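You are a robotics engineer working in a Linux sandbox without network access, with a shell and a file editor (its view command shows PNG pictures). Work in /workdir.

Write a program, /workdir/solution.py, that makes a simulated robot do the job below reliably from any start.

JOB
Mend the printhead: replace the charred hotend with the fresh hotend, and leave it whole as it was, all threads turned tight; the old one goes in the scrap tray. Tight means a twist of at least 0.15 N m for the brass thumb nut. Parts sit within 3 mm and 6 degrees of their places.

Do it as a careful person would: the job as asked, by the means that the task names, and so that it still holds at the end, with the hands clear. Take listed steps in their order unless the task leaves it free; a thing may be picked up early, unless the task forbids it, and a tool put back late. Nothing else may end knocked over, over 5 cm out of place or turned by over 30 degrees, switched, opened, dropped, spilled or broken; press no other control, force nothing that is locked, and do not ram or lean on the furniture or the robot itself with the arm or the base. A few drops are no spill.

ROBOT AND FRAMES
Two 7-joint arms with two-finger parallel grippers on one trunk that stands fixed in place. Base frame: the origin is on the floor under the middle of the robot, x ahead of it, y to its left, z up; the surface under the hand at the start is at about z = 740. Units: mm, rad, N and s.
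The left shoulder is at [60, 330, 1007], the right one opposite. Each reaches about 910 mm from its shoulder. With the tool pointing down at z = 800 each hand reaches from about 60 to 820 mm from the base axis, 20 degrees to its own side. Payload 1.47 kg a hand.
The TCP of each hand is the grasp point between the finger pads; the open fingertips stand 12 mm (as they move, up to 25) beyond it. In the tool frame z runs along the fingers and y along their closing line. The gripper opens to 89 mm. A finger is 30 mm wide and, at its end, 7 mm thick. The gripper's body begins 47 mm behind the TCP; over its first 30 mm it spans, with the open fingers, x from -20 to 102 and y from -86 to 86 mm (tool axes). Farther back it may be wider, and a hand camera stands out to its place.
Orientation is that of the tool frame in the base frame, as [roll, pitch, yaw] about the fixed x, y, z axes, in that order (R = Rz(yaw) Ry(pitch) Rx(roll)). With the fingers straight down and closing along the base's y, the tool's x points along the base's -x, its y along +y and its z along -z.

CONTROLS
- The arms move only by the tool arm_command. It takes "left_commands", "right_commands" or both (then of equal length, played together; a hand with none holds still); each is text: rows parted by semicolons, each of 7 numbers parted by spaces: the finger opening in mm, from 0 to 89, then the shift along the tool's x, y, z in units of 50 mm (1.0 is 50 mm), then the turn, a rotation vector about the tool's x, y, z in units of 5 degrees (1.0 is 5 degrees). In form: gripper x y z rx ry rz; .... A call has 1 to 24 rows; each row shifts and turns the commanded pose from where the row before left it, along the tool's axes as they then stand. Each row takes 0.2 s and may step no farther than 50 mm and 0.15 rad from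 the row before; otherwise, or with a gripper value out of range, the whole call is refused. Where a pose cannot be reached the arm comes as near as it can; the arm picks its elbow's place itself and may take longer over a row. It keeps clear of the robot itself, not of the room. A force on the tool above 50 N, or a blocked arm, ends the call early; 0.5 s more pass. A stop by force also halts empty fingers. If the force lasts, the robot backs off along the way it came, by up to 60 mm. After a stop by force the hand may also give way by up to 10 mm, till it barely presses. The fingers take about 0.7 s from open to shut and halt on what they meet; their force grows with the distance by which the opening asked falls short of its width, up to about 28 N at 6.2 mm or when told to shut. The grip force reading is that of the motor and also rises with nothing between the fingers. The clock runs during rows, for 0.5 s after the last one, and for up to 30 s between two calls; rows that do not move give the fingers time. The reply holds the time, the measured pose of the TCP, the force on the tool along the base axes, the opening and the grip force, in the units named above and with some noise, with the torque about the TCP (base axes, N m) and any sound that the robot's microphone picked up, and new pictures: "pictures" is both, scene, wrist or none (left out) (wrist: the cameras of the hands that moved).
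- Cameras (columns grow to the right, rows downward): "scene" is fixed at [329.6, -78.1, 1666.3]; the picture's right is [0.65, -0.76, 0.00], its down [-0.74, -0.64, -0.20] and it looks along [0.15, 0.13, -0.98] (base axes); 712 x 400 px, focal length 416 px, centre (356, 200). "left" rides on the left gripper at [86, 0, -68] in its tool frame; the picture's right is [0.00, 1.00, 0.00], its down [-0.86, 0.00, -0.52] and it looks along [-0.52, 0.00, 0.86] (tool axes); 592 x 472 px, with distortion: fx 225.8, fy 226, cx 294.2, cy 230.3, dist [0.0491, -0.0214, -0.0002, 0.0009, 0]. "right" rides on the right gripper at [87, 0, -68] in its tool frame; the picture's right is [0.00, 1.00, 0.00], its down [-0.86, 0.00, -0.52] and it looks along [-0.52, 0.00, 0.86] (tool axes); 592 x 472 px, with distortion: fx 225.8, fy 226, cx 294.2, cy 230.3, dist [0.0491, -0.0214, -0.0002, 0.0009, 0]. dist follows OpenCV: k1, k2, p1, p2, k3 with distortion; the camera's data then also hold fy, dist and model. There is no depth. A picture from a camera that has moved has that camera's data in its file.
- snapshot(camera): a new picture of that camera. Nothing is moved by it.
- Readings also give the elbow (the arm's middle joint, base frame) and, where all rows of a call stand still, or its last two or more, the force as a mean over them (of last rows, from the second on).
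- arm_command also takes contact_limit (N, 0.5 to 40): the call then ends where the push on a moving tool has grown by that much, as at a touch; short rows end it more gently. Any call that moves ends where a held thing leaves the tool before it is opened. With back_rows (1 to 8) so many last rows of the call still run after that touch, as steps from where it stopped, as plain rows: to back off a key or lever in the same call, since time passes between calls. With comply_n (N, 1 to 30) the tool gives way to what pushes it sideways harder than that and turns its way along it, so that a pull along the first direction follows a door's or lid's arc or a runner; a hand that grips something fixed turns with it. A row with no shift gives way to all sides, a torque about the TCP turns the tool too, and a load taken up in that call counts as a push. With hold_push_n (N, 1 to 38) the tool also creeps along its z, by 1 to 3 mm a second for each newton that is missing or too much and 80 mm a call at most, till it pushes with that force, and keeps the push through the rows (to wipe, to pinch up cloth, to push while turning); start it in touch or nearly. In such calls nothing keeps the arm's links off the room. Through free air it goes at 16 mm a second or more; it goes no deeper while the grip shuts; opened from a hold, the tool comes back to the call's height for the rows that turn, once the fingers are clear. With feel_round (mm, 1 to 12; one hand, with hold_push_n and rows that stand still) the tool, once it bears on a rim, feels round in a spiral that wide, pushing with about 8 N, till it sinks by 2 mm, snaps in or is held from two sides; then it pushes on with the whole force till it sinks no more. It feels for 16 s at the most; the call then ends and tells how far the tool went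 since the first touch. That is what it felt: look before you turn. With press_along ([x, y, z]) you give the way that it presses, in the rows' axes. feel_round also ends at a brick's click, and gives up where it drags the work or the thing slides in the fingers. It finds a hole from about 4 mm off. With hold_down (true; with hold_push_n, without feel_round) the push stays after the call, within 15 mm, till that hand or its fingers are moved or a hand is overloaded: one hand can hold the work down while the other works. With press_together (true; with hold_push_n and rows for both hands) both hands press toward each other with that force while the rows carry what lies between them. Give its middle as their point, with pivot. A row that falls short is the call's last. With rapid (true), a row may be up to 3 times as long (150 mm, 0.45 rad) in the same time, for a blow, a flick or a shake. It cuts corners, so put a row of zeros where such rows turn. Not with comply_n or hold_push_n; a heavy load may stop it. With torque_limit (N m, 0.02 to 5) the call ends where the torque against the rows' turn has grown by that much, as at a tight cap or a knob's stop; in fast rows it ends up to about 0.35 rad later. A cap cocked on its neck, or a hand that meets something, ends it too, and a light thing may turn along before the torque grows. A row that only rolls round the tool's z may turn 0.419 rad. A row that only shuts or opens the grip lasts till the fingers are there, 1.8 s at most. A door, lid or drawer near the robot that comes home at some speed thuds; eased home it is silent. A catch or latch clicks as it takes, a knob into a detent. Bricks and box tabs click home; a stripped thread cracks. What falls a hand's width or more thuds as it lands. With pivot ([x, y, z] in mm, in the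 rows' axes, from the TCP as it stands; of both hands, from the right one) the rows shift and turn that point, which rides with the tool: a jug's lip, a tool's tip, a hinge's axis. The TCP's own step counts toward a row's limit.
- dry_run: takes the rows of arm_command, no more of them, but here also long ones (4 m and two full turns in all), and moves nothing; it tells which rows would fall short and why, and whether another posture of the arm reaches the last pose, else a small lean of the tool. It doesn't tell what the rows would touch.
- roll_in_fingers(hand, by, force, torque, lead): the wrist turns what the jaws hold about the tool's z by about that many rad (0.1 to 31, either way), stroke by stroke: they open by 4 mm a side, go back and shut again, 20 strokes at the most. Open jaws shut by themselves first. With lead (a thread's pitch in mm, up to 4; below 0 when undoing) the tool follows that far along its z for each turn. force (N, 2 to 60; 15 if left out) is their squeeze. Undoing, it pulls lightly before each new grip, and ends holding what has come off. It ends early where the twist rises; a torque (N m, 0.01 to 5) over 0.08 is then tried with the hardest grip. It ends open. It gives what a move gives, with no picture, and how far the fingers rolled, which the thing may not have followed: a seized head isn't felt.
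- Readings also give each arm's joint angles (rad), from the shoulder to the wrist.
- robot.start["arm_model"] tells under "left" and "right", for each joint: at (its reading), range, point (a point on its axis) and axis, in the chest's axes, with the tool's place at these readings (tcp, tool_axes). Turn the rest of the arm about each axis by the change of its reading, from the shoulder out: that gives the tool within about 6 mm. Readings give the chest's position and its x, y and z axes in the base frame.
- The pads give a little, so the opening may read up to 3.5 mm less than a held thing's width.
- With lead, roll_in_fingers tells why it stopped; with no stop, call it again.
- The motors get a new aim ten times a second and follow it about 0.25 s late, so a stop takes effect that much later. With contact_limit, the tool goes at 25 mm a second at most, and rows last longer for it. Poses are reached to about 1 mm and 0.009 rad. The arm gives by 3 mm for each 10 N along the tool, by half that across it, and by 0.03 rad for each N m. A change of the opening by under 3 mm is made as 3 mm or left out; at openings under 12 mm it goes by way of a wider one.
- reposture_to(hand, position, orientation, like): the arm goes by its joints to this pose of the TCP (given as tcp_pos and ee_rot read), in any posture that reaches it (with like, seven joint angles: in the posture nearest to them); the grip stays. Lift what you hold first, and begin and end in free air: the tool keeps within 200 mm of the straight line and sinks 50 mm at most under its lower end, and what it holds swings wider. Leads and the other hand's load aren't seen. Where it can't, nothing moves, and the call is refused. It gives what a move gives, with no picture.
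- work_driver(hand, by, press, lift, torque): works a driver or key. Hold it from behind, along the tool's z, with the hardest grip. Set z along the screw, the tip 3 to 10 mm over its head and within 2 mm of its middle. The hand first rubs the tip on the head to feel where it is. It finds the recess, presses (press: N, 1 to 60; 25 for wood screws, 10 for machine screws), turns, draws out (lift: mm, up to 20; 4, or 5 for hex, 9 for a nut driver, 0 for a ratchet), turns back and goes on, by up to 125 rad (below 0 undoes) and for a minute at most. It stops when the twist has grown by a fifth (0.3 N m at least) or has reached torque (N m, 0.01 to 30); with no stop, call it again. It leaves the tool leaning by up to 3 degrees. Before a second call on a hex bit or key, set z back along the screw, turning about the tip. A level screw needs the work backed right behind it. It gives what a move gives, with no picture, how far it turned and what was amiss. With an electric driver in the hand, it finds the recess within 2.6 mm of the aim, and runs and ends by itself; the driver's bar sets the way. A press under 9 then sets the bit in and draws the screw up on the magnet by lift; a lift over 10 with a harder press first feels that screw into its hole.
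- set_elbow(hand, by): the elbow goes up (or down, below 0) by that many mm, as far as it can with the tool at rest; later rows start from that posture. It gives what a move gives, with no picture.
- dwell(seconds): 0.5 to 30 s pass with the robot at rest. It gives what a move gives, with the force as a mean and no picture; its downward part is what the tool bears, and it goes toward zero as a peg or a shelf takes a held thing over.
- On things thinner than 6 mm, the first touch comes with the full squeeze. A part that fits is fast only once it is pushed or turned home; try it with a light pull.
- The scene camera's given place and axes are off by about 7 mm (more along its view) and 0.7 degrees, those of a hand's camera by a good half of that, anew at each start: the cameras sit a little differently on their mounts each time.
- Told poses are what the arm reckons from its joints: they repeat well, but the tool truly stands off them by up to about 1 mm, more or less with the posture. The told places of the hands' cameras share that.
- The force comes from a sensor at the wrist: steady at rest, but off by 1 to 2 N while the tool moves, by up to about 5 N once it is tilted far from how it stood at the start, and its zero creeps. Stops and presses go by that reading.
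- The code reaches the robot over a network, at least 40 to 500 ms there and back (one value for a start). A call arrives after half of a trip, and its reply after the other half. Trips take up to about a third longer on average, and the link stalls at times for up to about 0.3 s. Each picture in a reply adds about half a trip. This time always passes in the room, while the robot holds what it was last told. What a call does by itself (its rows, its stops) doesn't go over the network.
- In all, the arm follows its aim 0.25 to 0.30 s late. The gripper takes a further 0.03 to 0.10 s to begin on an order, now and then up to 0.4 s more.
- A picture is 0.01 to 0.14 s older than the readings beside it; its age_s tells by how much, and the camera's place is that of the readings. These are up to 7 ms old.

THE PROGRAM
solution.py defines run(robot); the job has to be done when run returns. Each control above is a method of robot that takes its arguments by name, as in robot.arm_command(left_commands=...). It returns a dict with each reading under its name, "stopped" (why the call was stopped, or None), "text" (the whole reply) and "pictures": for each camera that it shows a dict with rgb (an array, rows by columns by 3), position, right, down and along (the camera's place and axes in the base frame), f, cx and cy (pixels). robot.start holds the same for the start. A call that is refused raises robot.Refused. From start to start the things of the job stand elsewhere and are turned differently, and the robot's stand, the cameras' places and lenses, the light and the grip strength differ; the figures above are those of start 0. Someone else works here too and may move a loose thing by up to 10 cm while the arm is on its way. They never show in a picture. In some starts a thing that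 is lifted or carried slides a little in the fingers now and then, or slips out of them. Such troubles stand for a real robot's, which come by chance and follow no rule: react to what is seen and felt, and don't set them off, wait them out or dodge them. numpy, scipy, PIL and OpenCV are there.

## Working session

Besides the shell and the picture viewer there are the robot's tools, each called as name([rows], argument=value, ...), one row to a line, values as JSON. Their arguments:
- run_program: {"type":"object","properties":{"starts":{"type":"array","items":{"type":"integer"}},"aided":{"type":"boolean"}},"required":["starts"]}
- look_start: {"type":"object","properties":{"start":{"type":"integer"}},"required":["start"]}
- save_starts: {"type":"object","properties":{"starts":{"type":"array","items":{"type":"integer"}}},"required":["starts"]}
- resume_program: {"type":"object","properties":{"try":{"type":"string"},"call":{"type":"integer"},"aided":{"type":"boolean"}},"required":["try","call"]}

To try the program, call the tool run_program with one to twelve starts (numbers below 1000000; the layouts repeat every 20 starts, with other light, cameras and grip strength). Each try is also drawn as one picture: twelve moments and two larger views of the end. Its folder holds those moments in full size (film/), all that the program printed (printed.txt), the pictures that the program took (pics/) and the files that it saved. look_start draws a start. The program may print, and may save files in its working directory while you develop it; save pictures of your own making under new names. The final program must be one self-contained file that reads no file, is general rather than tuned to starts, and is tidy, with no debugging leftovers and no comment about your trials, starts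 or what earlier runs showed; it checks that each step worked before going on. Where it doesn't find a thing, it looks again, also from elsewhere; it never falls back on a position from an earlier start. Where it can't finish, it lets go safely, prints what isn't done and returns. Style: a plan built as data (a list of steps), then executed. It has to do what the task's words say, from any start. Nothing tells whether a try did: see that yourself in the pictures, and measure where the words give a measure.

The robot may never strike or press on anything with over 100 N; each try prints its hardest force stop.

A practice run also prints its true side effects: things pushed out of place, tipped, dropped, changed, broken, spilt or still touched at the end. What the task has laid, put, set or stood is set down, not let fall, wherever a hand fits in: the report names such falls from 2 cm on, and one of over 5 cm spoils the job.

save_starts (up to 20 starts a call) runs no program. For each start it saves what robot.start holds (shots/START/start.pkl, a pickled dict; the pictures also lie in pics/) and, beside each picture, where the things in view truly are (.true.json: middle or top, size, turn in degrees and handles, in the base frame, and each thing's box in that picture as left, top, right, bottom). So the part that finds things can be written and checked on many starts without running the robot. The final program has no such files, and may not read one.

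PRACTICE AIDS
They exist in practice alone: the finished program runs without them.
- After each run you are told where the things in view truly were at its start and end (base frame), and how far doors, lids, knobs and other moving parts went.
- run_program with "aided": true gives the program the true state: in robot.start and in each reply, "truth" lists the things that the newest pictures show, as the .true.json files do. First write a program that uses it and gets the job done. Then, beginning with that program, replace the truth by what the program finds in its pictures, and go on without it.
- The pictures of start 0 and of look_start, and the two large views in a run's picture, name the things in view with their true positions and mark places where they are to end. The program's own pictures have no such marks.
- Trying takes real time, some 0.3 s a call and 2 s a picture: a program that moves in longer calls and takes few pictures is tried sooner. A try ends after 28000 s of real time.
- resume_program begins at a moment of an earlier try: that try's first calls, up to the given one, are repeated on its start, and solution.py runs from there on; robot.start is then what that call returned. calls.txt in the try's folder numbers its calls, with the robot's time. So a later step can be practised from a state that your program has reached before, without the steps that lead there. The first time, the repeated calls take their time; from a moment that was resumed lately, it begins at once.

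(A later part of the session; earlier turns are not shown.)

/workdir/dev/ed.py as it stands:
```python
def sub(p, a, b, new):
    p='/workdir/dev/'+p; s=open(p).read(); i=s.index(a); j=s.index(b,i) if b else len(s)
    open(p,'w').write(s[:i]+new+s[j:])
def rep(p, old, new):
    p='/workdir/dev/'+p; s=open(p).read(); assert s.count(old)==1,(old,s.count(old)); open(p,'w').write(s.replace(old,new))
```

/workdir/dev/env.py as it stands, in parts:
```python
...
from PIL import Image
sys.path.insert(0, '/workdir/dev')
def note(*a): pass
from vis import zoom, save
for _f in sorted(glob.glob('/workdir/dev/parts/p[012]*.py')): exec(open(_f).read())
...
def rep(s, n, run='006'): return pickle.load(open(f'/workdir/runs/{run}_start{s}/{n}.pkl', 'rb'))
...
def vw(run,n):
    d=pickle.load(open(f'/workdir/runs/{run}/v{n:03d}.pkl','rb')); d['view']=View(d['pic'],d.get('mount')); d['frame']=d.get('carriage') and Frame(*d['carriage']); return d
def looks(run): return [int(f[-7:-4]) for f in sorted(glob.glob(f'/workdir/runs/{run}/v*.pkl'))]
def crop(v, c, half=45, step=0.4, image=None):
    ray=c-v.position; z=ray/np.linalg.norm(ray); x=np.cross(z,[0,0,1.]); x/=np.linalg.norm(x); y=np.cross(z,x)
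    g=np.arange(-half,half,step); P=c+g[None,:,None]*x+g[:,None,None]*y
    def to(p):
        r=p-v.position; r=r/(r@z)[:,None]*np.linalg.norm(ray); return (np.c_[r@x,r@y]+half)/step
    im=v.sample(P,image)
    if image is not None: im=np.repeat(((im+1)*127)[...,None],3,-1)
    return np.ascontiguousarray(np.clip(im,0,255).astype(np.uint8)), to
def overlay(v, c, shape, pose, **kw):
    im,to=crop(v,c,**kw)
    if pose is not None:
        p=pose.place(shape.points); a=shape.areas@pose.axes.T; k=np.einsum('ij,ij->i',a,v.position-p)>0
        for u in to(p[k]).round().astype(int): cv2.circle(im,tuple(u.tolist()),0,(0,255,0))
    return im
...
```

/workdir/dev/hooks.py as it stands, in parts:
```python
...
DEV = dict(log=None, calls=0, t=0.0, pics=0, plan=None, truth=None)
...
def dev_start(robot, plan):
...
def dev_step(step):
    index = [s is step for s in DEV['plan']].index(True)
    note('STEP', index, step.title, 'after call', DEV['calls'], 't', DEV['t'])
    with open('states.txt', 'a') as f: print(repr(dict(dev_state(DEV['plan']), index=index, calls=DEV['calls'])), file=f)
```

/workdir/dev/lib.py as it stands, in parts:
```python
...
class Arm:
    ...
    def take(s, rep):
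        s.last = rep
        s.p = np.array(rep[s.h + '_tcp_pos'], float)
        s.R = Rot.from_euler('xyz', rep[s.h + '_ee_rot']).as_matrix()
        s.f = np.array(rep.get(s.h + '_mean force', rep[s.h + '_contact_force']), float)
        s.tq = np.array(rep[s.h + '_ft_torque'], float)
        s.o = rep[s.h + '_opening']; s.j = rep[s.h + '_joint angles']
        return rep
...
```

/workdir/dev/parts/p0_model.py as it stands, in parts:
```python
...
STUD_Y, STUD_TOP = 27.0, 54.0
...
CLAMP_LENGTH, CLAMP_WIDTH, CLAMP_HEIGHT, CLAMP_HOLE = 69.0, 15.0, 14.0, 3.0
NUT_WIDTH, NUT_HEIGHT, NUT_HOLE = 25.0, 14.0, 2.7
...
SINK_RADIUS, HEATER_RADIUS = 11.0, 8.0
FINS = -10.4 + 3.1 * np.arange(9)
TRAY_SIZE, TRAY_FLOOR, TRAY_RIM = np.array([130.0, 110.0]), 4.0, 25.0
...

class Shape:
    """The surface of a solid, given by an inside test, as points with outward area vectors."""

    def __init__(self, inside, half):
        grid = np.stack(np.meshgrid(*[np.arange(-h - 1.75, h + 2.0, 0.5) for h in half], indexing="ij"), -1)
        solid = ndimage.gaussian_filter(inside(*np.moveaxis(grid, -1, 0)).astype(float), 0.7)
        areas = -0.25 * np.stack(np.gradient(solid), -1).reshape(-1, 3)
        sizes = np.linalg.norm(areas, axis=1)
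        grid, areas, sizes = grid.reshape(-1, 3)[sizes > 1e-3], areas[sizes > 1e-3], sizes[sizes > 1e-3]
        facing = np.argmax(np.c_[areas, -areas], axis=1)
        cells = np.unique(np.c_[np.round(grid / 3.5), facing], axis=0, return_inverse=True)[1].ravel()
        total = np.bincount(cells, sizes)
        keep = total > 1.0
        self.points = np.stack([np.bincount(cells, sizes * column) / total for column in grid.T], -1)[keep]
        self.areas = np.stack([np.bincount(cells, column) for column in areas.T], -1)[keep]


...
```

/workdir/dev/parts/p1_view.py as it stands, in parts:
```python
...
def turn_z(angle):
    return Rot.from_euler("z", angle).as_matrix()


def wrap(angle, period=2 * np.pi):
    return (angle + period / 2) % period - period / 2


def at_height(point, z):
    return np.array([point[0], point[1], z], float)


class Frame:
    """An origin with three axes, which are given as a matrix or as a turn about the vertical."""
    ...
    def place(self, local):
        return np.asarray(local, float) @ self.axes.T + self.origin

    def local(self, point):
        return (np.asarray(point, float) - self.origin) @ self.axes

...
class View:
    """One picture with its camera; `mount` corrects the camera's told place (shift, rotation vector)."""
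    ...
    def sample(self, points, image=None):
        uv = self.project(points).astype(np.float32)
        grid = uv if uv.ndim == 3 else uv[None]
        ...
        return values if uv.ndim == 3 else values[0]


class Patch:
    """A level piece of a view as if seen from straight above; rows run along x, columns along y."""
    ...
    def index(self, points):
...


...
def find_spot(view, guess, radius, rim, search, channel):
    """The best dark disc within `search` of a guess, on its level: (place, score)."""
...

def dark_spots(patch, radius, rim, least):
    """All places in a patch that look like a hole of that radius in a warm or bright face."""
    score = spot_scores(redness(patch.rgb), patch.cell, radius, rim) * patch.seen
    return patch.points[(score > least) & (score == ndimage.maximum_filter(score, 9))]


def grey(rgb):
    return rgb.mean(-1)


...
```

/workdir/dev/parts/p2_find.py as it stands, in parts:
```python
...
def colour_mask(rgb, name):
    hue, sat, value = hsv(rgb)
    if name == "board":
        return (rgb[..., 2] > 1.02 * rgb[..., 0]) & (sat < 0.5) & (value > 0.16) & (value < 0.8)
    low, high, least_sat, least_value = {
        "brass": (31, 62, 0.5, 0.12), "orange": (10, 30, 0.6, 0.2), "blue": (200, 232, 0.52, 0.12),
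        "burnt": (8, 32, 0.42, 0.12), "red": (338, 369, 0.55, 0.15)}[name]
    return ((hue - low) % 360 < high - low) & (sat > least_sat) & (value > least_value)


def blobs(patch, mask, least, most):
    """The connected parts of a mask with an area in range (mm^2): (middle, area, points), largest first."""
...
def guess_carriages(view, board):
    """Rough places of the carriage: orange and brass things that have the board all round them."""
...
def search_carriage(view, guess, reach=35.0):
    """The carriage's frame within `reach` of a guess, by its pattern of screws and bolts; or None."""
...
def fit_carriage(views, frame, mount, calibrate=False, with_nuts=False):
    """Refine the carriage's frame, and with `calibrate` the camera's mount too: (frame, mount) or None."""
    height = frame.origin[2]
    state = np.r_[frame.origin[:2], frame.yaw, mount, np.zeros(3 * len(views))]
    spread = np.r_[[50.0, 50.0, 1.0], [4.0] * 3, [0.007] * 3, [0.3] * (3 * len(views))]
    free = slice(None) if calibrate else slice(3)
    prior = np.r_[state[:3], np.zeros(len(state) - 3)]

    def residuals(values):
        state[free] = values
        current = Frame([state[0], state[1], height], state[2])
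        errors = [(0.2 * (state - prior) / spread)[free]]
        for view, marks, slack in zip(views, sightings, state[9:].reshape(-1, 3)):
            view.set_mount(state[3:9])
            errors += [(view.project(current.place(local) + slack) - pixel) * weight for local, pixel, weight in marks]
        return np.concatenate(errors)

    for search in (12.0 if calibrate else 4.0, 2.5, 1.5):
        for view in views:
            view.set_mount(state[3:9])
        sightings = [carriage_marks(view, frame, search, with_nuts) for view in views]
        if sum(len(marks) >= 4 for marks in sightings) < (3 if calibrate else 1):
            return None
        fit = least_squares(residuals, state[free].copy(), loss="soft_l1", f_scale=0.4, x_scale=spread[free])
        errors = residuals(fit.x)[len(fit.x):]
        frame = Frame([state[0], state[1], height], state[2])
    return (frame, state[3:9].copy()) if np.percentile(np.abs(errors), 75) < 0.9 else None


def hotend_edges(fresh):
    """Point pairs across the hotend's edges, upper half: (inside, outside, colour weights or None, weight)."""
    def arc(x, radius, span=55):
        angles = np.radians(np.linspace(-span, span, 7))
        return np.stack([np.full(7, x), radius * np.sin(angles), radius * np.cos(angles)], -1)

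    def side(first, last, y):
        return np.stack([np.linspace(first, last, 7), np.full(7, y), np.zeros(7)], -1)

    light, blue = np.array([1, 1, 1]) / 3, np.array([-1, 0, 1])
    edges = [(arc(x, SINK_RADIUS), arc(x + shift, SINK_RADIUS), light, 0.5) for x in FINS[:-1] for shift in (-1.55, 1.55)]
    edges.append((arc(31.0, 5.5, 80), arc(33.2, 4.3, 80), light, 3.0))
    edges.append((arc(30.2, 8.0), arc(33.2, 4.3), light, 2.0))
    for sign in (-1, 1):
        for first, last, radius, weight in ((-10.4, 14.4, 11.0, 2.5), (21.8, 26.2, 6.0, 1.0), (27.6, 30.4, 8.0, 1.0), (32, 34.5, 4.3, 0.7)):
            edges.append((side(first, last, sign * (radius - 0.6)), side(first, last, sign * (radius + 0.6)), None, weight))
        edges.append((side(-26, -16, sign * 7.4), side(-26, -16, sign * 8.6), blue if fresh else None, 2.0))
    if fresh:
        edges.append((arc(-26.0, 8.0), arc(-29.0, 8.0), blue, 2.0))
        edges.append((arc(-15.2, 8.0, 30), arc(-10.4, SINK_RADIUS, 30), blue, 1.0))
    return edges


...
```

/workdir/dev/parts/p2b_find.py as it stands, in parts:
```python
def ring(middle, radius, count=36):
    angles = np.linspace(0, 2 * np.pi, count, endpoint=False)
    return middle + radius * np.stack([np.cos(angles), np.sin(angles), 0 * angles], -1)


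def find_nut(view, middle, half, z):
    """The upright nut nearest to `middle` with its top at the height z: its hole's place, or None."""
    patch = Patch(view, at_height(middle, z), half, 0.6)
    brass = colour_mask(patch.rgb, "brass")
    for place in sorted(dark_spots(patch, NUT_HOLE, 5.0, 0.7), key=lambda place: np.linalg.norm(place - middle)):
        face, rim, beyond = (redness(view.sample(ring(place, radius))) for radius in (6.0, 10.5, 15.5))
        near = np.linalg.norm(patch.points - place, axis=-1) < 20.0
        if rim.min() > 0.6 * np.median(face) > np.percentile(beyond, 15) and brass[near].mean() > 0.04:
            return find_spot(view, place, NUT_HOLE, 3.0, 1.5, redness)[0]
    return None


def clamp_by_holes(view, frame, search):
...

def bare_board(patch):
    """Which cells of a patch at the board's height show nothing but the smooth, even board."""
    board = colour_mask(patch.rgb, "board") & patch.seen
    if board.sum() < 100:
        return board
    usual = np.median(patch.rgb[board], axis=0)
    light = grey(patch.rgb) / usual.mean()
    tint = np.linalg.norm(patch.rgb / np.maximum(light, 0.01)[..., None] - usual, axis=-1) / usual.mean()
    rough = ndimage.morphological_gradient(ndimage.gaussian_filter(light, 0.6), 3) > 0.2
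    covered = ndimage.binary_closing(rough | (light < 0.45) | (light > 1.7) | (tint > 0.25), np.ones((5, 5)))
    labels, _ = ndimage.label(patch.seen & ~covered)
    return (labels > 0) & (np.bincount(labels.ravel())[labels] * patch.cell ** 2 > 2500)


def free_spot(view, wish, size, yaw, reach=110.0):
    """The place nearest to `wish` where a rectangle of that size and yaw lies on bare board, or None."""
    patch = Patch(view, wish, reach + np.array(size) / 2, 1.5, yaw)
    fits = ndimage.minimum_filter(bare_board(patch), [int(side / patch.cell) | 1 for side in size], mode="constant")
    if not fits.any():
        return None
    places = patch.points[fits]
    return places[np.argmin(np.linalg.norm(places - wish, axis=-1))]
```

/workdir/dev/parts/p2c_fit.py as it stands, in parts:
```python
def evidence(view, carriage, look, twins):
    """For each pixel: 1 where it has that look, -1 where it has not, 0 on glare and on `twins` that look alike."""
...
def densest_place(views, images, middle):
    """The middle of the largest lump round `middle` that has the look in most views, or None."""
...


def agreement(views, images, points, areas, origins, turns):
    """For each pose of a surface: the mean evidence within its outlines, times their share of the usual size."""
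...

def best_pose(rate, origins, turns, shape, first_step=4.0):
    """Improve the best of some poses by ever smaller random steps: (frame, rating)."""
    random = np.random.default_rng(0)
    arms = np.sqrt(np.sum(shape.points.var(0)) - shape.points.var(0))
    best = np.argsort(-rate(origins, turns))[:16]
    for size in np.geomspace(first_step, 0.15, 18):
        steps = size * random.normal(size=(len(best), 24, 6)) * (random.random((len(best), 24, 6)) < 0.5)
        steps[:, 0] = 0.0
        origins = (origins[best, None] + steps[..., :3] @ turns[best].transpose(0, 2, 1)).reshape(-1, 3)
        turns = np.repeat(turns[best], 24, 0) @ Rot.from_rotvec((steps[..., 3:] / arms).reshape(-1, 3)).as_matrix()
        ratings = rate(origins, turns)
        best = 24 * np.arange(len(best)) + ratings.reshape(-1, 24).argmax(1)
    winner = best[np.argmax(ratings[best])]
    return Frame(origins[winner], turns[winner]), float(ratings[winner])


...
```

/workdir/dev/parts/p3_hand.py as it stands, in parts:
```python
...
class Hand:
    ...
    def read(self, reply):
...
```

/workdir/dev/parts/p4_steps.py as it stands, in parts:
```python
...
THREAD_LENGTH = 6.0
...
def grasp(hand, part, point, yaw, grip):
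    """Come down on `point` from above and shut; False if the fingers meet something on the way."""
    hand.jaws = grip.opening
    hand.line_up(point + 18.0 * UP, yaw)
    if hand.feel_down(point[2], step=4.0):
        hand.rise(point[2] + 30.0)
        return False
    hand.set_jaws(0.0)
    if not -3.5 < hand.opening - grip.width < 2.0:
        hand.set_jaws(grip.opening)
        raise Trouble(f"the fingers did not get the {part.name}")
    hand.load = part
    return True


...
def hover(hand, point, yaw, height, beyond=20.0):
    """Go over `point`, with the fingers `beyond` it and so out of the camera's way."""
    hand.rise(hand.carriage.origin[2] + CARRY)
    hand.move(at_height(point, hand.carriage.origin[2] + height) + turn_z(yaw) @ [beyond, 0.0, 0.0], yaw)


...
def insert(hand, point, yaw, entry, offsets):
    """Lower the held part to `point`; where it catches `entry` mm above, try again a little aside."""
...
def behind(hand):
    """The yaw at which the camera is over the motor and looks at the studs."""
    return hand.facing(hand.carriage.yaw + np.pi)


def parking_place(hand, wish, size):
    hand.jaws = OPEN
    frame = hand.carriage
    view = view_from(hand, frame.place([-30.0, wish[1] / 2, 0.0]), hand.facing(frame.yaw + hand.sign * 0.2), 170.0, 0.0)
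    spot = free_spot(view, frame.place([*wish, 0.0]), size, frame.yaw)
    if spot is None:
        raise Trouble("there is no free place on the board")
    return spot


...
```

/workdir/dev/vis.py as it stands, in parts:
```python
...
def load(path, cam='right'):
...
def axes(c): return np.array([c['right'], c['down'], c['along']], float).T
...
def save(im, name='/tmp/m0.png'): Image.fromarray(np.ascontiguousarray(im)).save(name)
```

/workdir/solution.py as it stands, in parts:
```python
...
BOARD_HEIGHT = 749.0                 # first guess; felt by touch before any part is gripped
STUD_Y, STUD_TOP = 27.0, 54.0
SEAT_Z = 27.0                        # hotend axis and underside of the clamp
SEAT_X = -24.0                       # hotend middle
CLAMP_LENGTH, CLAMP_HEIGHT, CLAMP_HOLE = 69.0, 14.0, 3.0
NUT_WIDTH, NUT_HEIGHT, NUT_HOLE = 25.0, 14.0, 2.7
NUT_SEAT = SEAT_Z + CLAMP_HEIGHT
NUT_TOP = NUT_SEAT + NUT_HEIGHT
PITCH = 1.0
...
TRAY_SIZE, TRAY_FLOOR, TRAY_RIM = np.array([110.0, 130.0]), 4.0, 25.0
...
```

View /tmp/m0.png

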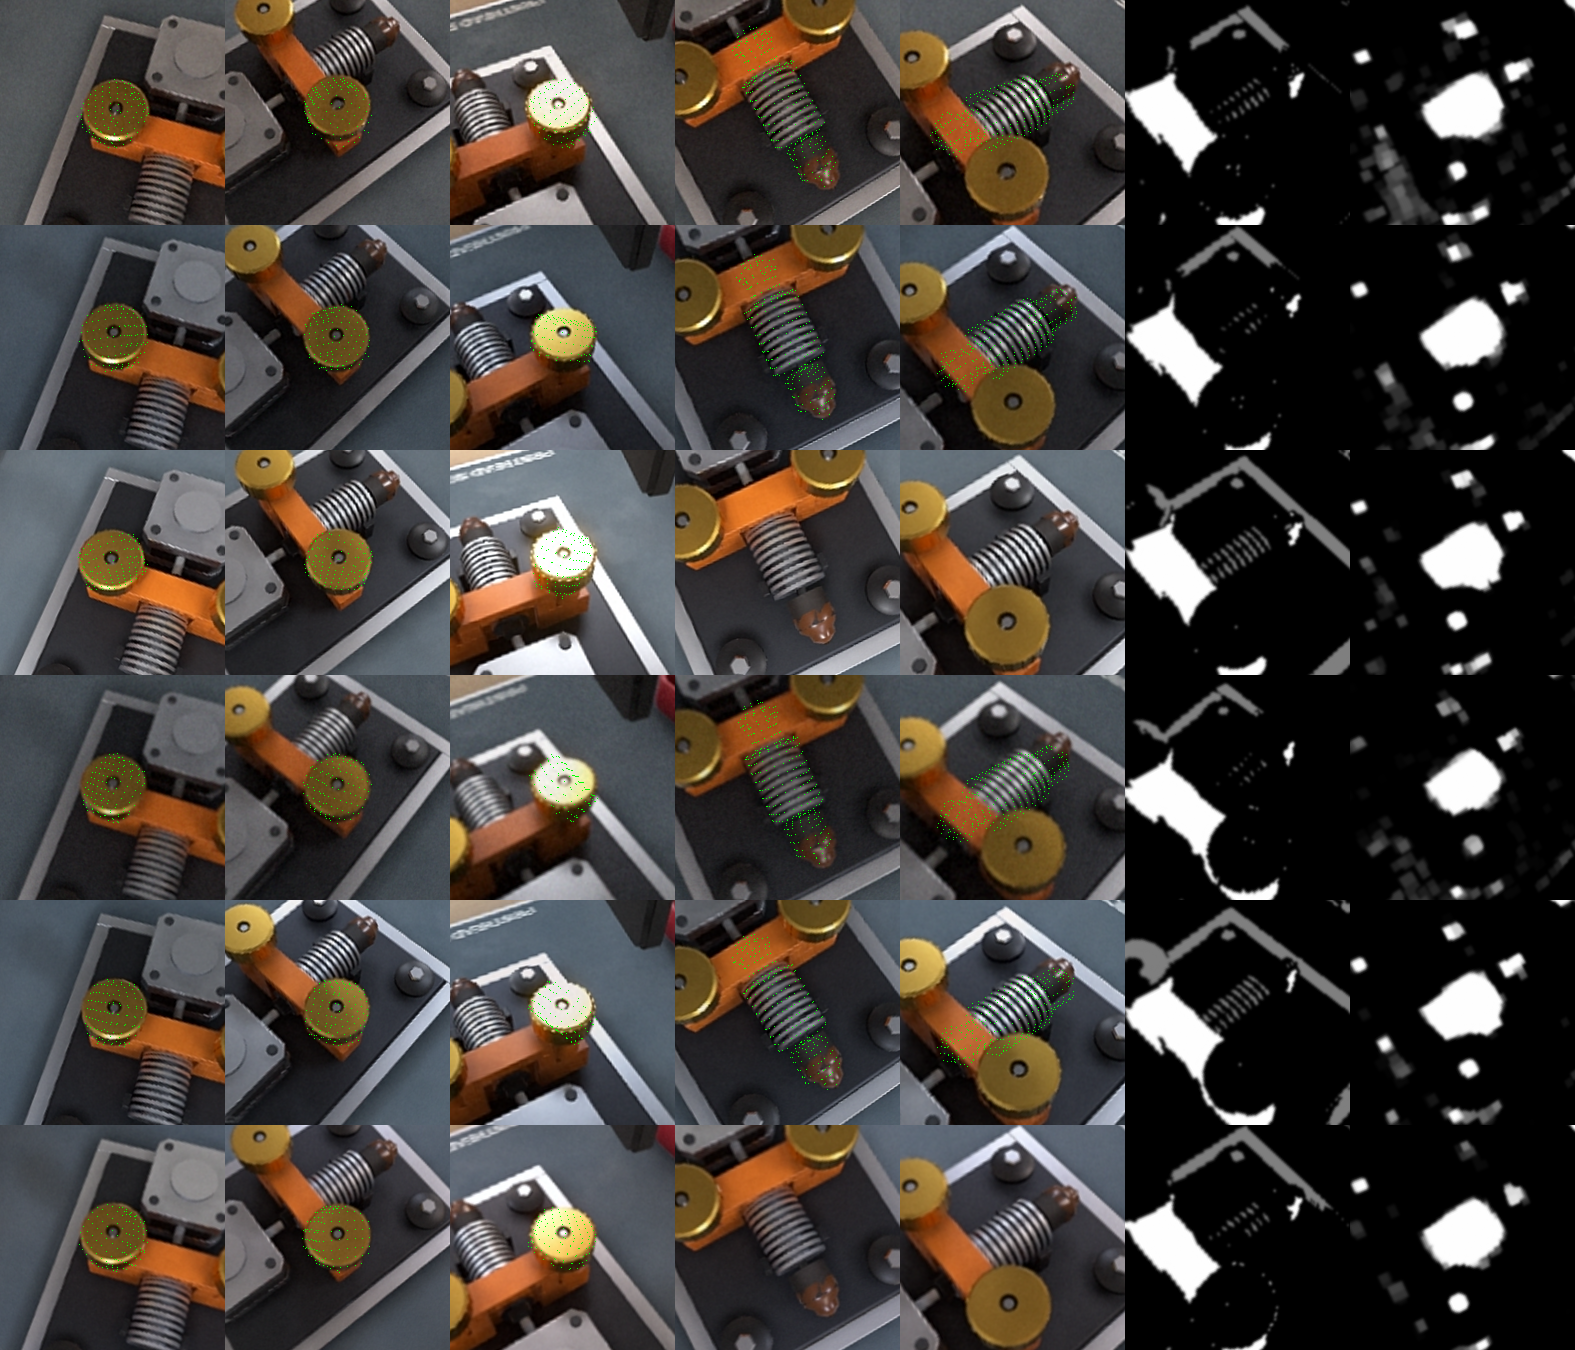

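```bash
cd /workdir/dev; python3 - <<'E'
import sys; sys.path.insert(0,'/workdir/dev')
from ed import sub, rep
sub('parts/p2_find.py','def hotend_edges(',None,'')
open('/workdir/dev/parts/p2b_find.py','w').write('''def ring(middle, radius, count=36):
    angles = np.linspace(0, 2 * np.pi, count, endpoint=False)
    return middle + radius * np.stack([np.cos(angles), np.sin(angles), 0 * angles], -1)


def find_tray(view, carriage):
    """The scrap tray's frame on the board with x along its length, or None."""
    patch = Patch(view, carriage.place([0.0, 0.0, TRAY_RIM]), (260, 520), 2.0)
    mask = ndimage.binary_fill_holes(ndimage.binary_closing(colour_mask(patch.rgb, "red"), iterations=3))
    for _, _, points in blobs(patch, mask, 6000, 24000):
        middle, sides, angle = cv2.minAreaRect(points[:, :2].astype(np.float32))
        if np.all(np.abs(np.sort(sides) - np.sort(TRAY_SIZE) - 8.0) < 18.0):
            return Frame([*middle, carriage.origin[2]], np.radians(angle + (90.0 if sides[1] > sides[0] else 0.0)))
    return None


'''+open('/workdir/dev/old/parts_v1/p2b_find.py').read().split('    return None\n\n\n')[-2].join(['',''])+'')
s=open('/workdir/dev/old/parts_v1/p2b_find.py').read()
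t=open('/workdir/dev/parts/p2b_find.py').read()
t=t[:t.index('    return None\n\n\n')+len('    return None\n\n\n')]+s[s.index('def bare_board'):]
open('/workdir/dev/parts/p2b_find.py','w').write(t)
sub('parts/p1_view.py','def dark_spots(','def grey(','')
sub('parts/p0_model.py','class Shape:',None,'''Edge = namedtuple("Edge", "inside outside channel weight normal", defaults=[None])
LIGHT, BLUE, RED = np.ones(3) / 3, np.array([-1.0, 0.0, 1.0]), np.array([1.0, 0.0, 0.0])


class Shape:
    """A solid's surface as points with outward area vectors, and the edges that pictures show of it.

    An edge is eight pairs of points that straddle it, and the colour channel that falls across it (None: any
    change).  The edges of a `turned` shape are given for a camera on its +z side.
    """

    def __init__(self, inside, half, edges=(), turned=False):
        self.edges, self.turned = edges, turned
        grid = np.stack(np.meshgrid(*[np.arange(-h - 1.75, h + 2.0, 0.5) for h in half], indexing="ij"), -1)
        solid = ndimage.gaussian_filter(inside(*np.moveaxis(grid, -1, 0)).astype(float), 0.7)
        areas = -0.25 * np.stack(np.gradient(solid), -1).reshape(-1, 3)
        sizes = np.linalg.norm(areas, axis=1)
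        grid, areas, sizes = grid.reshape(-1, 3)[sizes > 1e-3], areas[sizes > 1e-3], sizes[sizes > 1e-3]
        facing = np.argmax(np.c_[areas, -areas], axis=1)
        cells = np.unique(np.c_[np.round(grid / 3.5), facing], axis=0, return_inverse=True)[1].ravel()
        total = np.bincount(cells, sizes)
        self.points = np.stack([np.bincount(cells, sizes * column) / total for column in grid.T], -1)[total > 1.0]
        self.areas = np.stack([np.bincount(cells, column) for column in areas.T], -1)[total > 1.0]


def arc(x, radius, first=-55.0, last=55.0):
    """Points round the x axis, by their angle from +z."""
    angles = np.radians(np.linspace(first, last, 8))
    return np.stack([np.full(8, x), radius * np.sin(angles), radius * np.cos(angles)], -1)


def line(first, last, y, z=0.0):
    """Points along x."""
    return np.stack([np.linspace(first, last, 8), np.full(8, y), np.full(8, z)], -1)


def nut_shape():
    def inside(x, y, z):
        return (np.abs(x) < NUT_HEIGHT / 2) & (np.hypot(y, z) < NUT_WIDTH / 2)

    edges = [Edge(line(-5, 5, sign * 11.7), line(-5, 5, sign * 13.3), None, 0.5) for sign in (-1, 1)]
    for sign in (-1, 1):
        for first in (0.0, 180.0):
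            hole, lip, rim, beyond = (arc(sign * NUT_HEIGHT / 2, radius, first, first + 157.5) for radius in (1.9, 4.0, 10.8, 13.3))
            normal = np.array([sign, 0.0, 0.0])
            edges += [Edge(lip, hole, RED, 1.0, normal), Edge(rim, beyond, None, 1.5, normal), Edge(lip, rim, None, -1.5, normal)]
    return Shape(inside, (7, 13, 13), edges, turned=True)


def clamp_shape():
    def inside(x, y, z):
        eyes = np.hypot(np.abs(x) - STUD_Y, y) < CLAMP_WIDTH / 2
        bar = (np.abs(x) < 21.0) & (np.abs(y) < 6.5) & ((np.abs(x) > 12.0) | (z > -0.5))
        return (eyes | bar) & (np.abs(z) < CLAMP_HEIGHT / 2)

    edges = []
    for sign in (-1, 1):
        z, normal = sign * CLAMP_HEIGHT / 2, np.array([0.0, 0.0, sign])
        for end in (-1, 1):
            hole, lip = (arc(z, radius, 0.0, 315.0)[:, ::-1] + [end * STUD_Y, 0, 0] for radius in (2.1, 4.0))
            rim, beyond = (arc(z, radius, -100.0, 100.0)[:, ::-1] * [end, 1, 1] + [end * STUD_Y, 0, 0] for radius in (6.7, 8.3))
            edges += [Edge(lip, hole, RED, 2.0, normal), Edge(rim, beyond, None, 1.0, normal)]
        edges.append(Edge(line(-18, 18, sign * 5.7, 7.0), line(-18, 18, sign * 7.3, 7.0), None, 1.0, np.array([0.0, 0.0, 1.0])))
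        edges.append(Edge(line(-10, 10, sign * 6.5, 0.5), line(-10, 10, sign * 6.5, -1.5), RED, 1.5, np.array([0.0, sign, 0.0])))
    return Shape(inside, (35, 8, 7), edges)


def hotend_shape(fresh):
    def inside(x, y, z):
        ends, radii = [-35, -28.5, -14, -11, 17, 27, 31, 35], [0, 3, HEATER_RADIUS, 2.5, SINK_RADIUS, 6, 8, 4.3, 0]
        return np.hypot(y, z) < np.take(radii, np.searchsorted(ends, x))

    edges = [Edge(arc(x, SINK_RADIUS), arc(x + shift, SINK_RADIUS), LIGHT, 0.5) for x in FINS[:-1] for shift in (-1.55, 1.55)]
    edges += [Edge(arc(31.0, 5.5, -80, 80), arc(33.2, 4.3, -80, 80), LIGHT, 3.0), Edge(arc(30.2, 8.0), arc(33.2, 4.3), LIGHT, 2.0)]
    outline = [(-26, -16, HEATER_RADIUS, BLUE if fresh else None, 2.0), (-10.4, 14.4, SINK_RADIUS, None, 2.5),
               (21.8, 26.2, 6.0, None, 1.0), (27.6, 30.4, 8.0, None, 1.0), (32, 34.5, 4.3, None, 0.7)]
    edges += [Edge(line(first, last, sign * (radius - 0.6)), line(first, last, sign * (radius + 0.6)), channel, weight)
              for first, last, radius, channel, weight in outline for sign in (-1, 1)]
    if fresh:
        edges += [Edge(arc(-26.0, 8.0), arc(-29.0, 8.0), BLUE, 2.0),
                  Edge(arc(-15.2, 8.0, -30, 30), arc(-10.4, SINK_RADIUS, -30, 30), BLUE, 1.0)]
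    return Shape(inside, (35, 11, 11), edges, turned=True)


BLOCK = np.mgrid[-7.5:8:3, -34.5:35:3, 12:28:3].reshape(3, -1).T   # the orange block that bears the studs
''')
sub('parts/p2c_fit.py','def best_pose(',None,'''def sharpness(views, shape, origins, turns):
    """For each pose of a shape: how well the pictures show its edges there."""
    pairs = np.array([edge[:2] for edge in shape.edges])
    total = 0.0
    for view in views:
        sight = np.einsum("nji,nj->ni", turns, view.position - origins)
        sight /= np.linalg.norm(sight, axis=1, keepdims=True)
        rolls = Rot.from_euler("x", -np.arctan2(sight[:, 1:2], sight[:, 2:3]) * shape.turned).as_matrix()
        colours = view.sample(pairs.reshape(-1, 3) @ (turns @ rolls).transpose(0, 2, 1) + origins[:, None])
        colours = colours.reshape(len(origins), *pairs.shape)
        steps = (colours[:, :, 0] - colours[:, :, 1]) / (colours.mean((2, 4))[..., None] + 30.0)
        for edge, step in zip(shape.edges, steps.transpose(1, 0, 2, 3)):
            contrast = np.abs(step).mean(-1) if edge.channel is None else step @ edge.channel
            shown = 1.0 if edge.normal is None else np.clip(3.0 * (sight @ edge.normal), 0.0, 1.0)
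            total = total + edge.weight * shown * np.tanh(2 * contrast).mean(-1)
    return total / len(views) / sum(max(edge.weight, 0.0) * (1.0 if edge.normal is None else 0.5) for edge in shape.edges)


def best_pose(rate, origins, turns, shape, first_step):
    """Improve the best of some poses by ever smaller random steps: (frame, rating)."""
    random = np.random.default_rng(0)
    arms = np.sqrt(np.sum(shape.points.var(0)) - shape.points.var(0))
    best = np.argsort(-rate(origins, turns))[:16]
    for size in np.geomspace(first_step, 0.12, 22):
        steps = size * random.normal(size=(len(best), 24, 6)) * (random.random((len(best), 24, 6)) < 0.5)
        steps[:, 0] = 0.0
        origins = (origins[best, None] + steps[..., :3] @ turns[best].transpose(0, 2, 1)).reshape(-1, 3)
        turns = np.repeat(turns[best], 24, 0) @ Rot.from_rotvec((steps[..., 3:] / arms).reshape(-1, 3)).as_matrix()
        ratings = rate(origins, turns)
        best = 24 * np.arange(len(best)) + ratings.reshape(-1, 24).argmax(1)
    winner = best[np.argmax(ratings[best])]
    return Frame(origins[winner], turns[winner]), float(ratings[winner])


def fit_shape(views, carriage, shape, looks, twins, middle):
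    """A shape's pose round `middle`, by the looks of its stretches and by its edges: (frame, rating)."""
    stretches = []
    for look, first, last in looks:
        chosen = (shape.points[:, 0] > first) & (shape.points[:, 0] < last)
        images = [evidence(view, carriage, look, twins.get(look, [])) for view in views]
        stretches.append((images, shape.points[chosen], shape.areas[chosen]))

    def by_looks(origins, turns):
        return np.mean([agreement(views, *stretch, origins, turns) for stretch in stretches], axis=0)

    def by_all(origins, turns):
        return by_looks(origins, turns) + 2.0 * sharpness(views, shape, origins, turns)

    seed, anchor = densest_place(views, stretches[0][0], middle), stretches[0][1].mean(0)
    if seed is None:
        return None, 0.0
    turns = Rot.random(1500, random_state=0).as_matrix()
    rough, _ = best_pose(by_looks, seed - turns @ anchor, turns, shape, 4.0)
    random = np.random.default_rng(0)
    near = rough.axes @ Rot.from_rotvec(random.normal(size=(1500, 3)) * [0, 0.15, 0.15]).as_matrix()
    turns = np.r_[turns, near @ Rot.from_euler("x", random.uniform(-np.pi, np.pi, (1500, 1))).as_matrix()]
    pose, rating = best_pose(by_all, rough.place(anchor) - turns @ anchor + random.normal(size=(3000, 3)), turns, shape, 2.0)
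    note("fit", np.round([agreement(views, *stretch, pose.origin[None], pose.axes[None])[0] for stretch in stretches] + [sharpness(views, shape, pose.origin[None], pose.axes[None])[0], rating], 2))  #DEV
    return pose, rating
''')
rep('parts/p2_find.py','"burnt": (8, 32, 0.42, 0.12)','"burnt": (6, 34, 0.22, 0.1)')
rep('env.py',"def note(*a): pass","def note(*a): pass\nfrom collections import namedtuple")
E
cat > /tmp/a.py <<'E'
exec(open('/workdir/dev/env.py').read())
NUT_SHAPE,CLAMP_SHAPE,HOTEND_SHAPE=nut_shape(),clamp_shape(),hotend_shape(False)
def note(*a): print(*a,end=' ')
ims=[]
for run in ('009_start0','009_start1','009_start2','009_start3','009_start14','009_start15'):
    L=looks(run); d0=vw(run,L[6]); fr=d0['frame']; views=[View(vw(run,n)['pic'],d0['mount']) for n in L[2:6]]
    up=Rot.from_euler('y',-np.pi/2).as_matrix()
    other=Frame(fr.place([0,-27,48]),up).place(NUT_SHAPE.points)
    t=time.time()
    pose,sc=fit_shape(views,fr,NUT_SHAPE,[('brass',-99,99)],{'brass':other},fr.place([10,20,0]))
    print(run,'nut',fr.local(pose.origin),np.degrees(np.arccos(abs(pose.axes[2,0]))).round(1),round(time.time()-t,1))
    ims+=[overlay(v,pose.origin,NUT_SHAPE,pose) for v in views[:3]]
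    t=time.time()
    pose,sc=fit_shape(views,fr,HOTEND_SHAPE,[('fins',-11.5,17.5),('burnt',-36,-21)],{'burnt':np.r_[fr.place(BLOCK),Frame(fr.place([0,0,34]),fr.yaw+np.pi/2).place(CLAMP_SHAPE.points)]},fr.place([-24,0,0]))
    if pose: print(run,'hot',fr.local(pose.origin),pose.axes[:,0],round(time.time()-t,1))
    ims+=[overlay(v,fr.place([-24,0,27]),HOTEND_SHAPE,pose) for v in views[:2]]
    ims+=[crop(views[1],fr.place([-24,0,27]),image=evidence(views[1],fr,k,[]))[0] for k in ('burnt','brass')]
save(grid(ims,7))
E
python3 /tmp/a.py
```

```text
fit [0.48 0.66 1.81] 009_start0 nut [-0.09 26.41 48.15] 5.7 1.8
fit [0.63 0.11 0.52 1.4 ] 009_start0 hot [-23.98   0.07  27.27] [1.   0.01 0.01] 3.1
fit [0.52 0.7  1.92] 009_start1 nut [-0.35 26.57 48.18] 6.3 1.8
fit [0.67 0.12 0.53 1.45] 009_start1 hot [-23.94   0.04  27.07] [ 1.   -0.01  0.02] 3.4
fit [0.48 0.65 1.79] 009_start2 nut [-0.2  26.72 48.04] 4.7 2.3
fit [0.59 0.07 0.4  1.13] 009_start2 hot [-23.8    1.04  31.5 ] [0.99 0.06 0.15] 3.7
fit [0.45 0.61 1.67] 009_start3 nut [-0.13 26.29 48.29] 6.1 2.2
fit [0.39 0.08 0.42 1.08] 009_start3 hot [-23.91   0.11  26.9 ] [1.   0.   0.01] 4.1
fit [0.44 0.68 1.8 ] 009_start14 nut [ 0.02 27.01 47.99] 1.5 2.3
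fit [0.61 0.04 0.52 1.35] 009_start14 hot [-23.97   0.06  27.1 ] [1.   0.02 0.  ] 3.6
fit [0.54 0.64 1.82] 009_start15 nut [-0.15 26.4  48.32] 7.0 2.0
fit [0.65 0.14 0.46 1.32] 009_start15 hot [-24.01   0.04  26.41] [1.   0.02 0.  ] 3.6
```

```bash
cd /workdir/dev; rm parts/p4_steps.py parts/p5_plan.py
cat > parts/p3_hand.py <<'E'
# ---------------------------------------------------------------------------
# Moving a hand
# ---------------------------------------------------------------------------

UP = np.array([0.0, 0.0, 1.0])
OPEN = 89.0
WRIST_LIMIT = 2.85                   # how far the last joint is used, either way
FAST_ROLL = 0.415                    # per row
ARM_REACH = 712.0                    # level distance from the shoulder, with the fingers down


class Trouble(Exception):
    """Something went otherwise than the step needs."""


def tool_axes(yaw, lean=0.0):
    """Fingers down and the camera looking along the level direction `yaw`; a lean lifts the camera's side."""
    return turn_z(yaw) @ np.diag([-1.0, 1.0, -1.0]) @ Rot.from_euler("y", lean).as_matrix()


def finger_reach(opening):
    """How far the fingertips stand beyond the TCP."""
    return float(np.interp(opening, [0, 15, 25, 40, 60, 89], [23.5, 24.6, 24.6, 23.5, 20.5, 12.0]))


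class Hand:
    """One arm with its gripper and camera.  Every move starts from the measured pose."""

    def __init__(self, robot, side, parts):
        self.robot, self.side, self.parts = robot, side, parts
        self.sign = 1.0 if side == "left" else -1.0
        self.shoulder = np.array([60.0, self.sign * 330.0])
        self.partner = None          # the other hand
        self.jaws = OPEN             # opening asked
        self.load = None             # the part in the fingers
        self.hold = None             # its pose in the tool frame
        self.mount = np.zeros(6)     # correction of the camera's told place
        self.carriage = None         # the carriage's frame as this hand sees it
        self.yaw, self.wrist = 0.0, robot.start[f"{side}_joint angles"][6]
        self.read(robot.start)
        self.camera = self.tool.local(robot.start["pictures"][side]["position"])

    def read(self, reply):
        def reading(name):
            return np.array(reply[f"{self.side}_{name}"], float)

        self.position, self.opening = reading("tcp_pos"), float(reading("opening"))
        self.tool = Frame(self.position, Rot.from_euler("xyz", reading("ee_rot")).as_matrix())
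        self.twist = reading("ft_torque")[2]
        wrist = reading("joint angles")[6]
        expected = self.yaw + self.sign * (wrist - self.wrist)
        self.yaw, self.wrist = expected + wrap(self.tool.yaw + np.pi - expected), wrist

    def held_pose(self):
        return self.tool.outer(self.hold)

    def check_load(self):
        if self.load and self.opening < 6.0:
            part, self.load = self.load, None
            part.leave(self.held_pose(), known=False)
            raise Trouble(f"the {part.name} slipped out of the fingers")

    def look(self):
        """A picture at rest, its place reckoned from the tool's, so that seeing and moving agree."""
        reply = self.robot.arm_command(**{f"{self.side}_commands": self.row()}, pictures="wrist")
        self.read(reply)
        self.check_load()
        return View(dict(reply["pictures"][self.side], position=self.tool.place(self.camera)), self.mount)

    def reaches(self, point):
        return np.linalg.norm(point[:2] - self.shoulder) < ARM_REACH

    def within_reach(self, point):
        """The place nearest to `point` that the hand reaches with ease."""
        way = point[:2] - self.shoulder
        return at_height(self.shoulder + way * min(1.0, (ARM_REACH - 12.0) / np.linalg.norm(way)), point[2])

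    def yaw_range(self):
        """The least and the greatest yaw that the wrist allows about here."""
        middle = self.yaw - self.sign * self.wrist
        return middle - WRIST_LIMIT, middle + WRIST_LIMIT

    def facing(self, yaw, period=2 * np.pi):
        """The yaw like `yaw`, give or take whole periods, that suits the wrist best."""
        low, high = self.yaw_range()
        middle = (low + high) / 2
        return float(np.clip(middle + wrap(yaw - middle, period), low, high))

    def row(self, shift=(0.0, 0.0, 0.0), turn=(0.0, 0.0, 0.0)):
        return " ".join(f"{value:.5f}" for value in (self.jaws, *np.divide(shift, 50.0), *np.degrees(turn) / 5.0))

    def roll_rows(self, yaw_change, step=FAST_ROLL):
        count = int(np.ceil(abs(yaw_change) / step))
        return [self.row(turn=(0.0, 0.0, -yaw_change / count)) for _ in range(count)]

    def shift_rows(self, shift, step):
        count = max(1, int(np.ceil(np.linalg.norm(shift) / step)))
        return [self.row(shift @ self.tool.axes / count)] * count

    def play(self, rows, **guards):
        """Play rows; True if one of the guards ended them."""
        for first in range(0, len(rows), 24):
            reply = self.robot.arm_command(**{f"{self.side}_commands": "; ".join(rows[first:first + 24])}, **guards)
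            self.read(reply)
            stopped = reply["stopped"] or ""
            self.check_load()
            if "out of reach" in reply["text"]:
                raise Trouble(f"a pose is out of the {self.side} arm's reach")
            if stopped and (not guards or "passed its limit" in stopped):
                raise Trouble(f"the {self.side} hand was stopped: {stopped}")
            if stopped:
                return True
        return False

    def move(self, target, yaw=None, lean=0.0, step=40.0):
        """Turn to `yaw`, then go straight to `target`."""
        yaw = self.yaw if yaw is None else yaw
        rows, axes = [], self.tool.axes
        if abs(yaw - self.yaw) > 0.25 and axes[2, 2] < -0.99:
            rows, axes = self.roll_rows(yaw - self.yaw), axes @ turn_z(self.yaw - yaw)
        shift = np.asarray(target, float) - self.position
        turn = Rot.from_matrix(axes.T @ tool_axes(yaw, lean)).as_rotvec()
        count = int(np.ceil(max(np.linalg.norm(shift) / step, np.linalg.norm(turn) / 0.14, 1.0)))
        for _ in range(count):
            rows.append(self.row(shift @ axes / count, turn / count))
            axes = axes @ Rot.from_rotvec(turn / count).as_matrix()
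        self.play(rows)

    def line_up(self, target, yaw):
        """Come onto `target` from just above.  Half of each miss is corrected: the rest is scatter."""
        self.move(target + 7.5 * UP, yaw, step=25.0)
        for height in (5.0, 2.5, 0.0):
            self.move(at_height((target + self.position) / 2, target[2] + height), (yaw + self.yaw) / 2)

    def rise(self, z, step=20.0, **guards):
        """Go straight up to the height z; True if one of the guards ended that."""
        return z > self.position[2] + 1.0 and self.play(self.shift_rows(UP * (z - self.position[2]), step), **guards)

    def feel_down(self, z, step=2.0):
        """Go straight down to the height z; True if something is touched on the way."""
        return self.play(self.shift_rows(UP * (z - self.position[2]), step), contact_limit=3.0)

    def set_jaws(self, opening):
        self.jaws = opening
        self.play([self.row()])
E
cat > parts/p4_parts.py <<'E'
# ---------------------------------------------------------------------------
# The parts
# ---------------------------------------------------------------------------

# `middle` lies between the pads and `depth` over the fingertips.  Only a `usual` grip serves to fit the part.
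Grip = namedtuple("Grip", "middle yaw width depth cost usual")
JAW_ROOM = 11.0                      # the jaws open by so much more than the part's width
LEVEL = 0.2                          # a tilt below this can't be told from none
AXIS_UP = Rot.from_euler("y", -np.pi / 2).as_matrix()
ROUND_ABOUT = [np.zeros(3), np.zeros(3), *ring(0.0, 0.9, 4), *ring(0.0, 1.8, 4)]


class Part:
    """What is known of one part.  The subclasses tell how it looks, is gripped and goes into its seat."""

    def __init__(self, name, shape, seat, home, fitted=True):
        self.name, self.shape = name, shape
        self.seat = seat             # its pose in the carriage frame
        self.home = home             # about where it is laid on the board
        self.fitted = fitted
        self.pose = None             # its pose while it lies loose, if that is known
        self.place = None            # where it was last seen or left
        self.refused = []            # grips that have failed where it lies

    def whereabouts(self, carriage):
        return carriage.outer(self.seat) if self.fitted else self.pose

    def leave(self, pose, known=True):
        self.pose, self.place, self.fitted, self.refused = pose if known else None, pose.origin, False, []

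    def settled(self, pose, board):
        """The exact pose, if the part seems to lie on the board the right way up; else None."""
        if abs(pose.origin[2] - board - self.rest_height) > 3.0 or self.tilt(pose) > LEVEL:
            return None
        return Frame(at_height(pose.origin, board + self.rest_height), self.levelled(pose))

    def levelled(self, pose):
        return turn_z(pose.yaw)

    def resting_yaw(self, hand):
        """The hand's yaw for laying the part down as it sits in its seat."""
        return hand.facing(hand.yaw + hand.carriage.yaw + self.seat.yaw - hand.held_pose().yaw, self.period)

    def grips_across(self, pose, stations):
        """Grips square to the main axis, from (place on the axis, width, depth, cost)."""
        return [Grip(pose.place([x, 0.0, 0.0]), pose.yaw + turn, width, depth - less, cost + 0.5 * less, False)
                for x, width, depth, cost in stations for turn in (0.0, np.pi) for less in (0.0, depth - 2.0)]


class Nut(Part):
    looks, least_rating = [("brass", -99.0, 99.0)], 1.1
    rest_height, footprint, period = NUT_HEIGHT / 2, (56.0, 42.0), np.pi / 2
    standoff, entry, offsets = THREAD_LENGTH, STUD_TOP - NUT_SEAT - THREAD_LENGTH + 1.0, ROUND_ABOUT

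    def __init__(self, name, y):
        super().__init__(name, nut_shape(), Frame([0.0, y, NUT_SEAT + NUT_HEIGHT / 2], AXIS_UP), (0.0, 3.1 * y))
        self.top = np.array([0.0, y, NUT_TOP])
        self.backed = 0.0            # how far it stands off its seat along the thread

    def tilt(self, pose):
        return np.arccos(min(abs(pose.axes[2, 0]), 1.0))

    def levelled(self, pose):
        return AXIS_UP

    def resting_yaw(self, hand):
        return hand.facing(hand.carriage.yaw + np.pi / 2, np.pi)

    def grips(self, pose):
        level = self.tilt(pose) < LEVEL
        turns = np.arange(12) * np.pi / 12 if level else pose.yaw + np.array([0.0, -0.2, 0.2])
        ways = [(yaw, NUT_WIDTH, 0.0 if level else 4.0 * abs(yaw - pose.yaw)) for yaw in turns]
        if self.tilt(pose) > 1.2:
            ways.append((pose.yaw + np.pi / 2, NUT_HEIGHT, 2.5))
        depths = (3.6, 0.0, -2.5) if self.tilt(pose) < 0.6 else (6.5, 3.6, 1.5)
        return [Grip(pose.origin + turn_z(yaw) @ [offset, 0.0, 0.0], yaw + turn, width, depth,
                     cost + 0.15 * abs(offset) + 0.4 * (depths[0] - depth), level and offset == 0 and depth == depths[0])
                for yaw, width, cost in ways for turn in (0.0, np.pi) for offset in (0, -6, 6, -11, 11) for depth in depths]

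    def in_hand(self, view, pose):
        hole, score = find_spot(view, pose.origin + NUT_HEIGHT / 2 * UP, NUT_HOLE, 3.0, 6.0, redness)
        return Frame(hole - NUT_HEIGHT / 2 * UP) if score > 0.5 else None

    def misalignment(self, held, seat):
        return 0.0


class Clamp(Part):
    looks, least_rating = [("orange", -99.0, 99.0)], 1.1
    rest_height, footprint, period = CLAMP_HEIGHT / 2, (38.0, 108.0), np.pi
    standoff, entry, offsets = 0.0, STUD_TOP - SEAT_Z + 1.0, ROUND_ABOUT

    def __init__(self, name):
        super().__init__(name, clamp_shape(), Frame([0.0, 0.0, SEAT_Z + CLAMP_HEIGHT / 2], np.pi / 2), (-97.0, 0.0))
        self.top = np.array([0.0, 0.0, NUT_SEAT])

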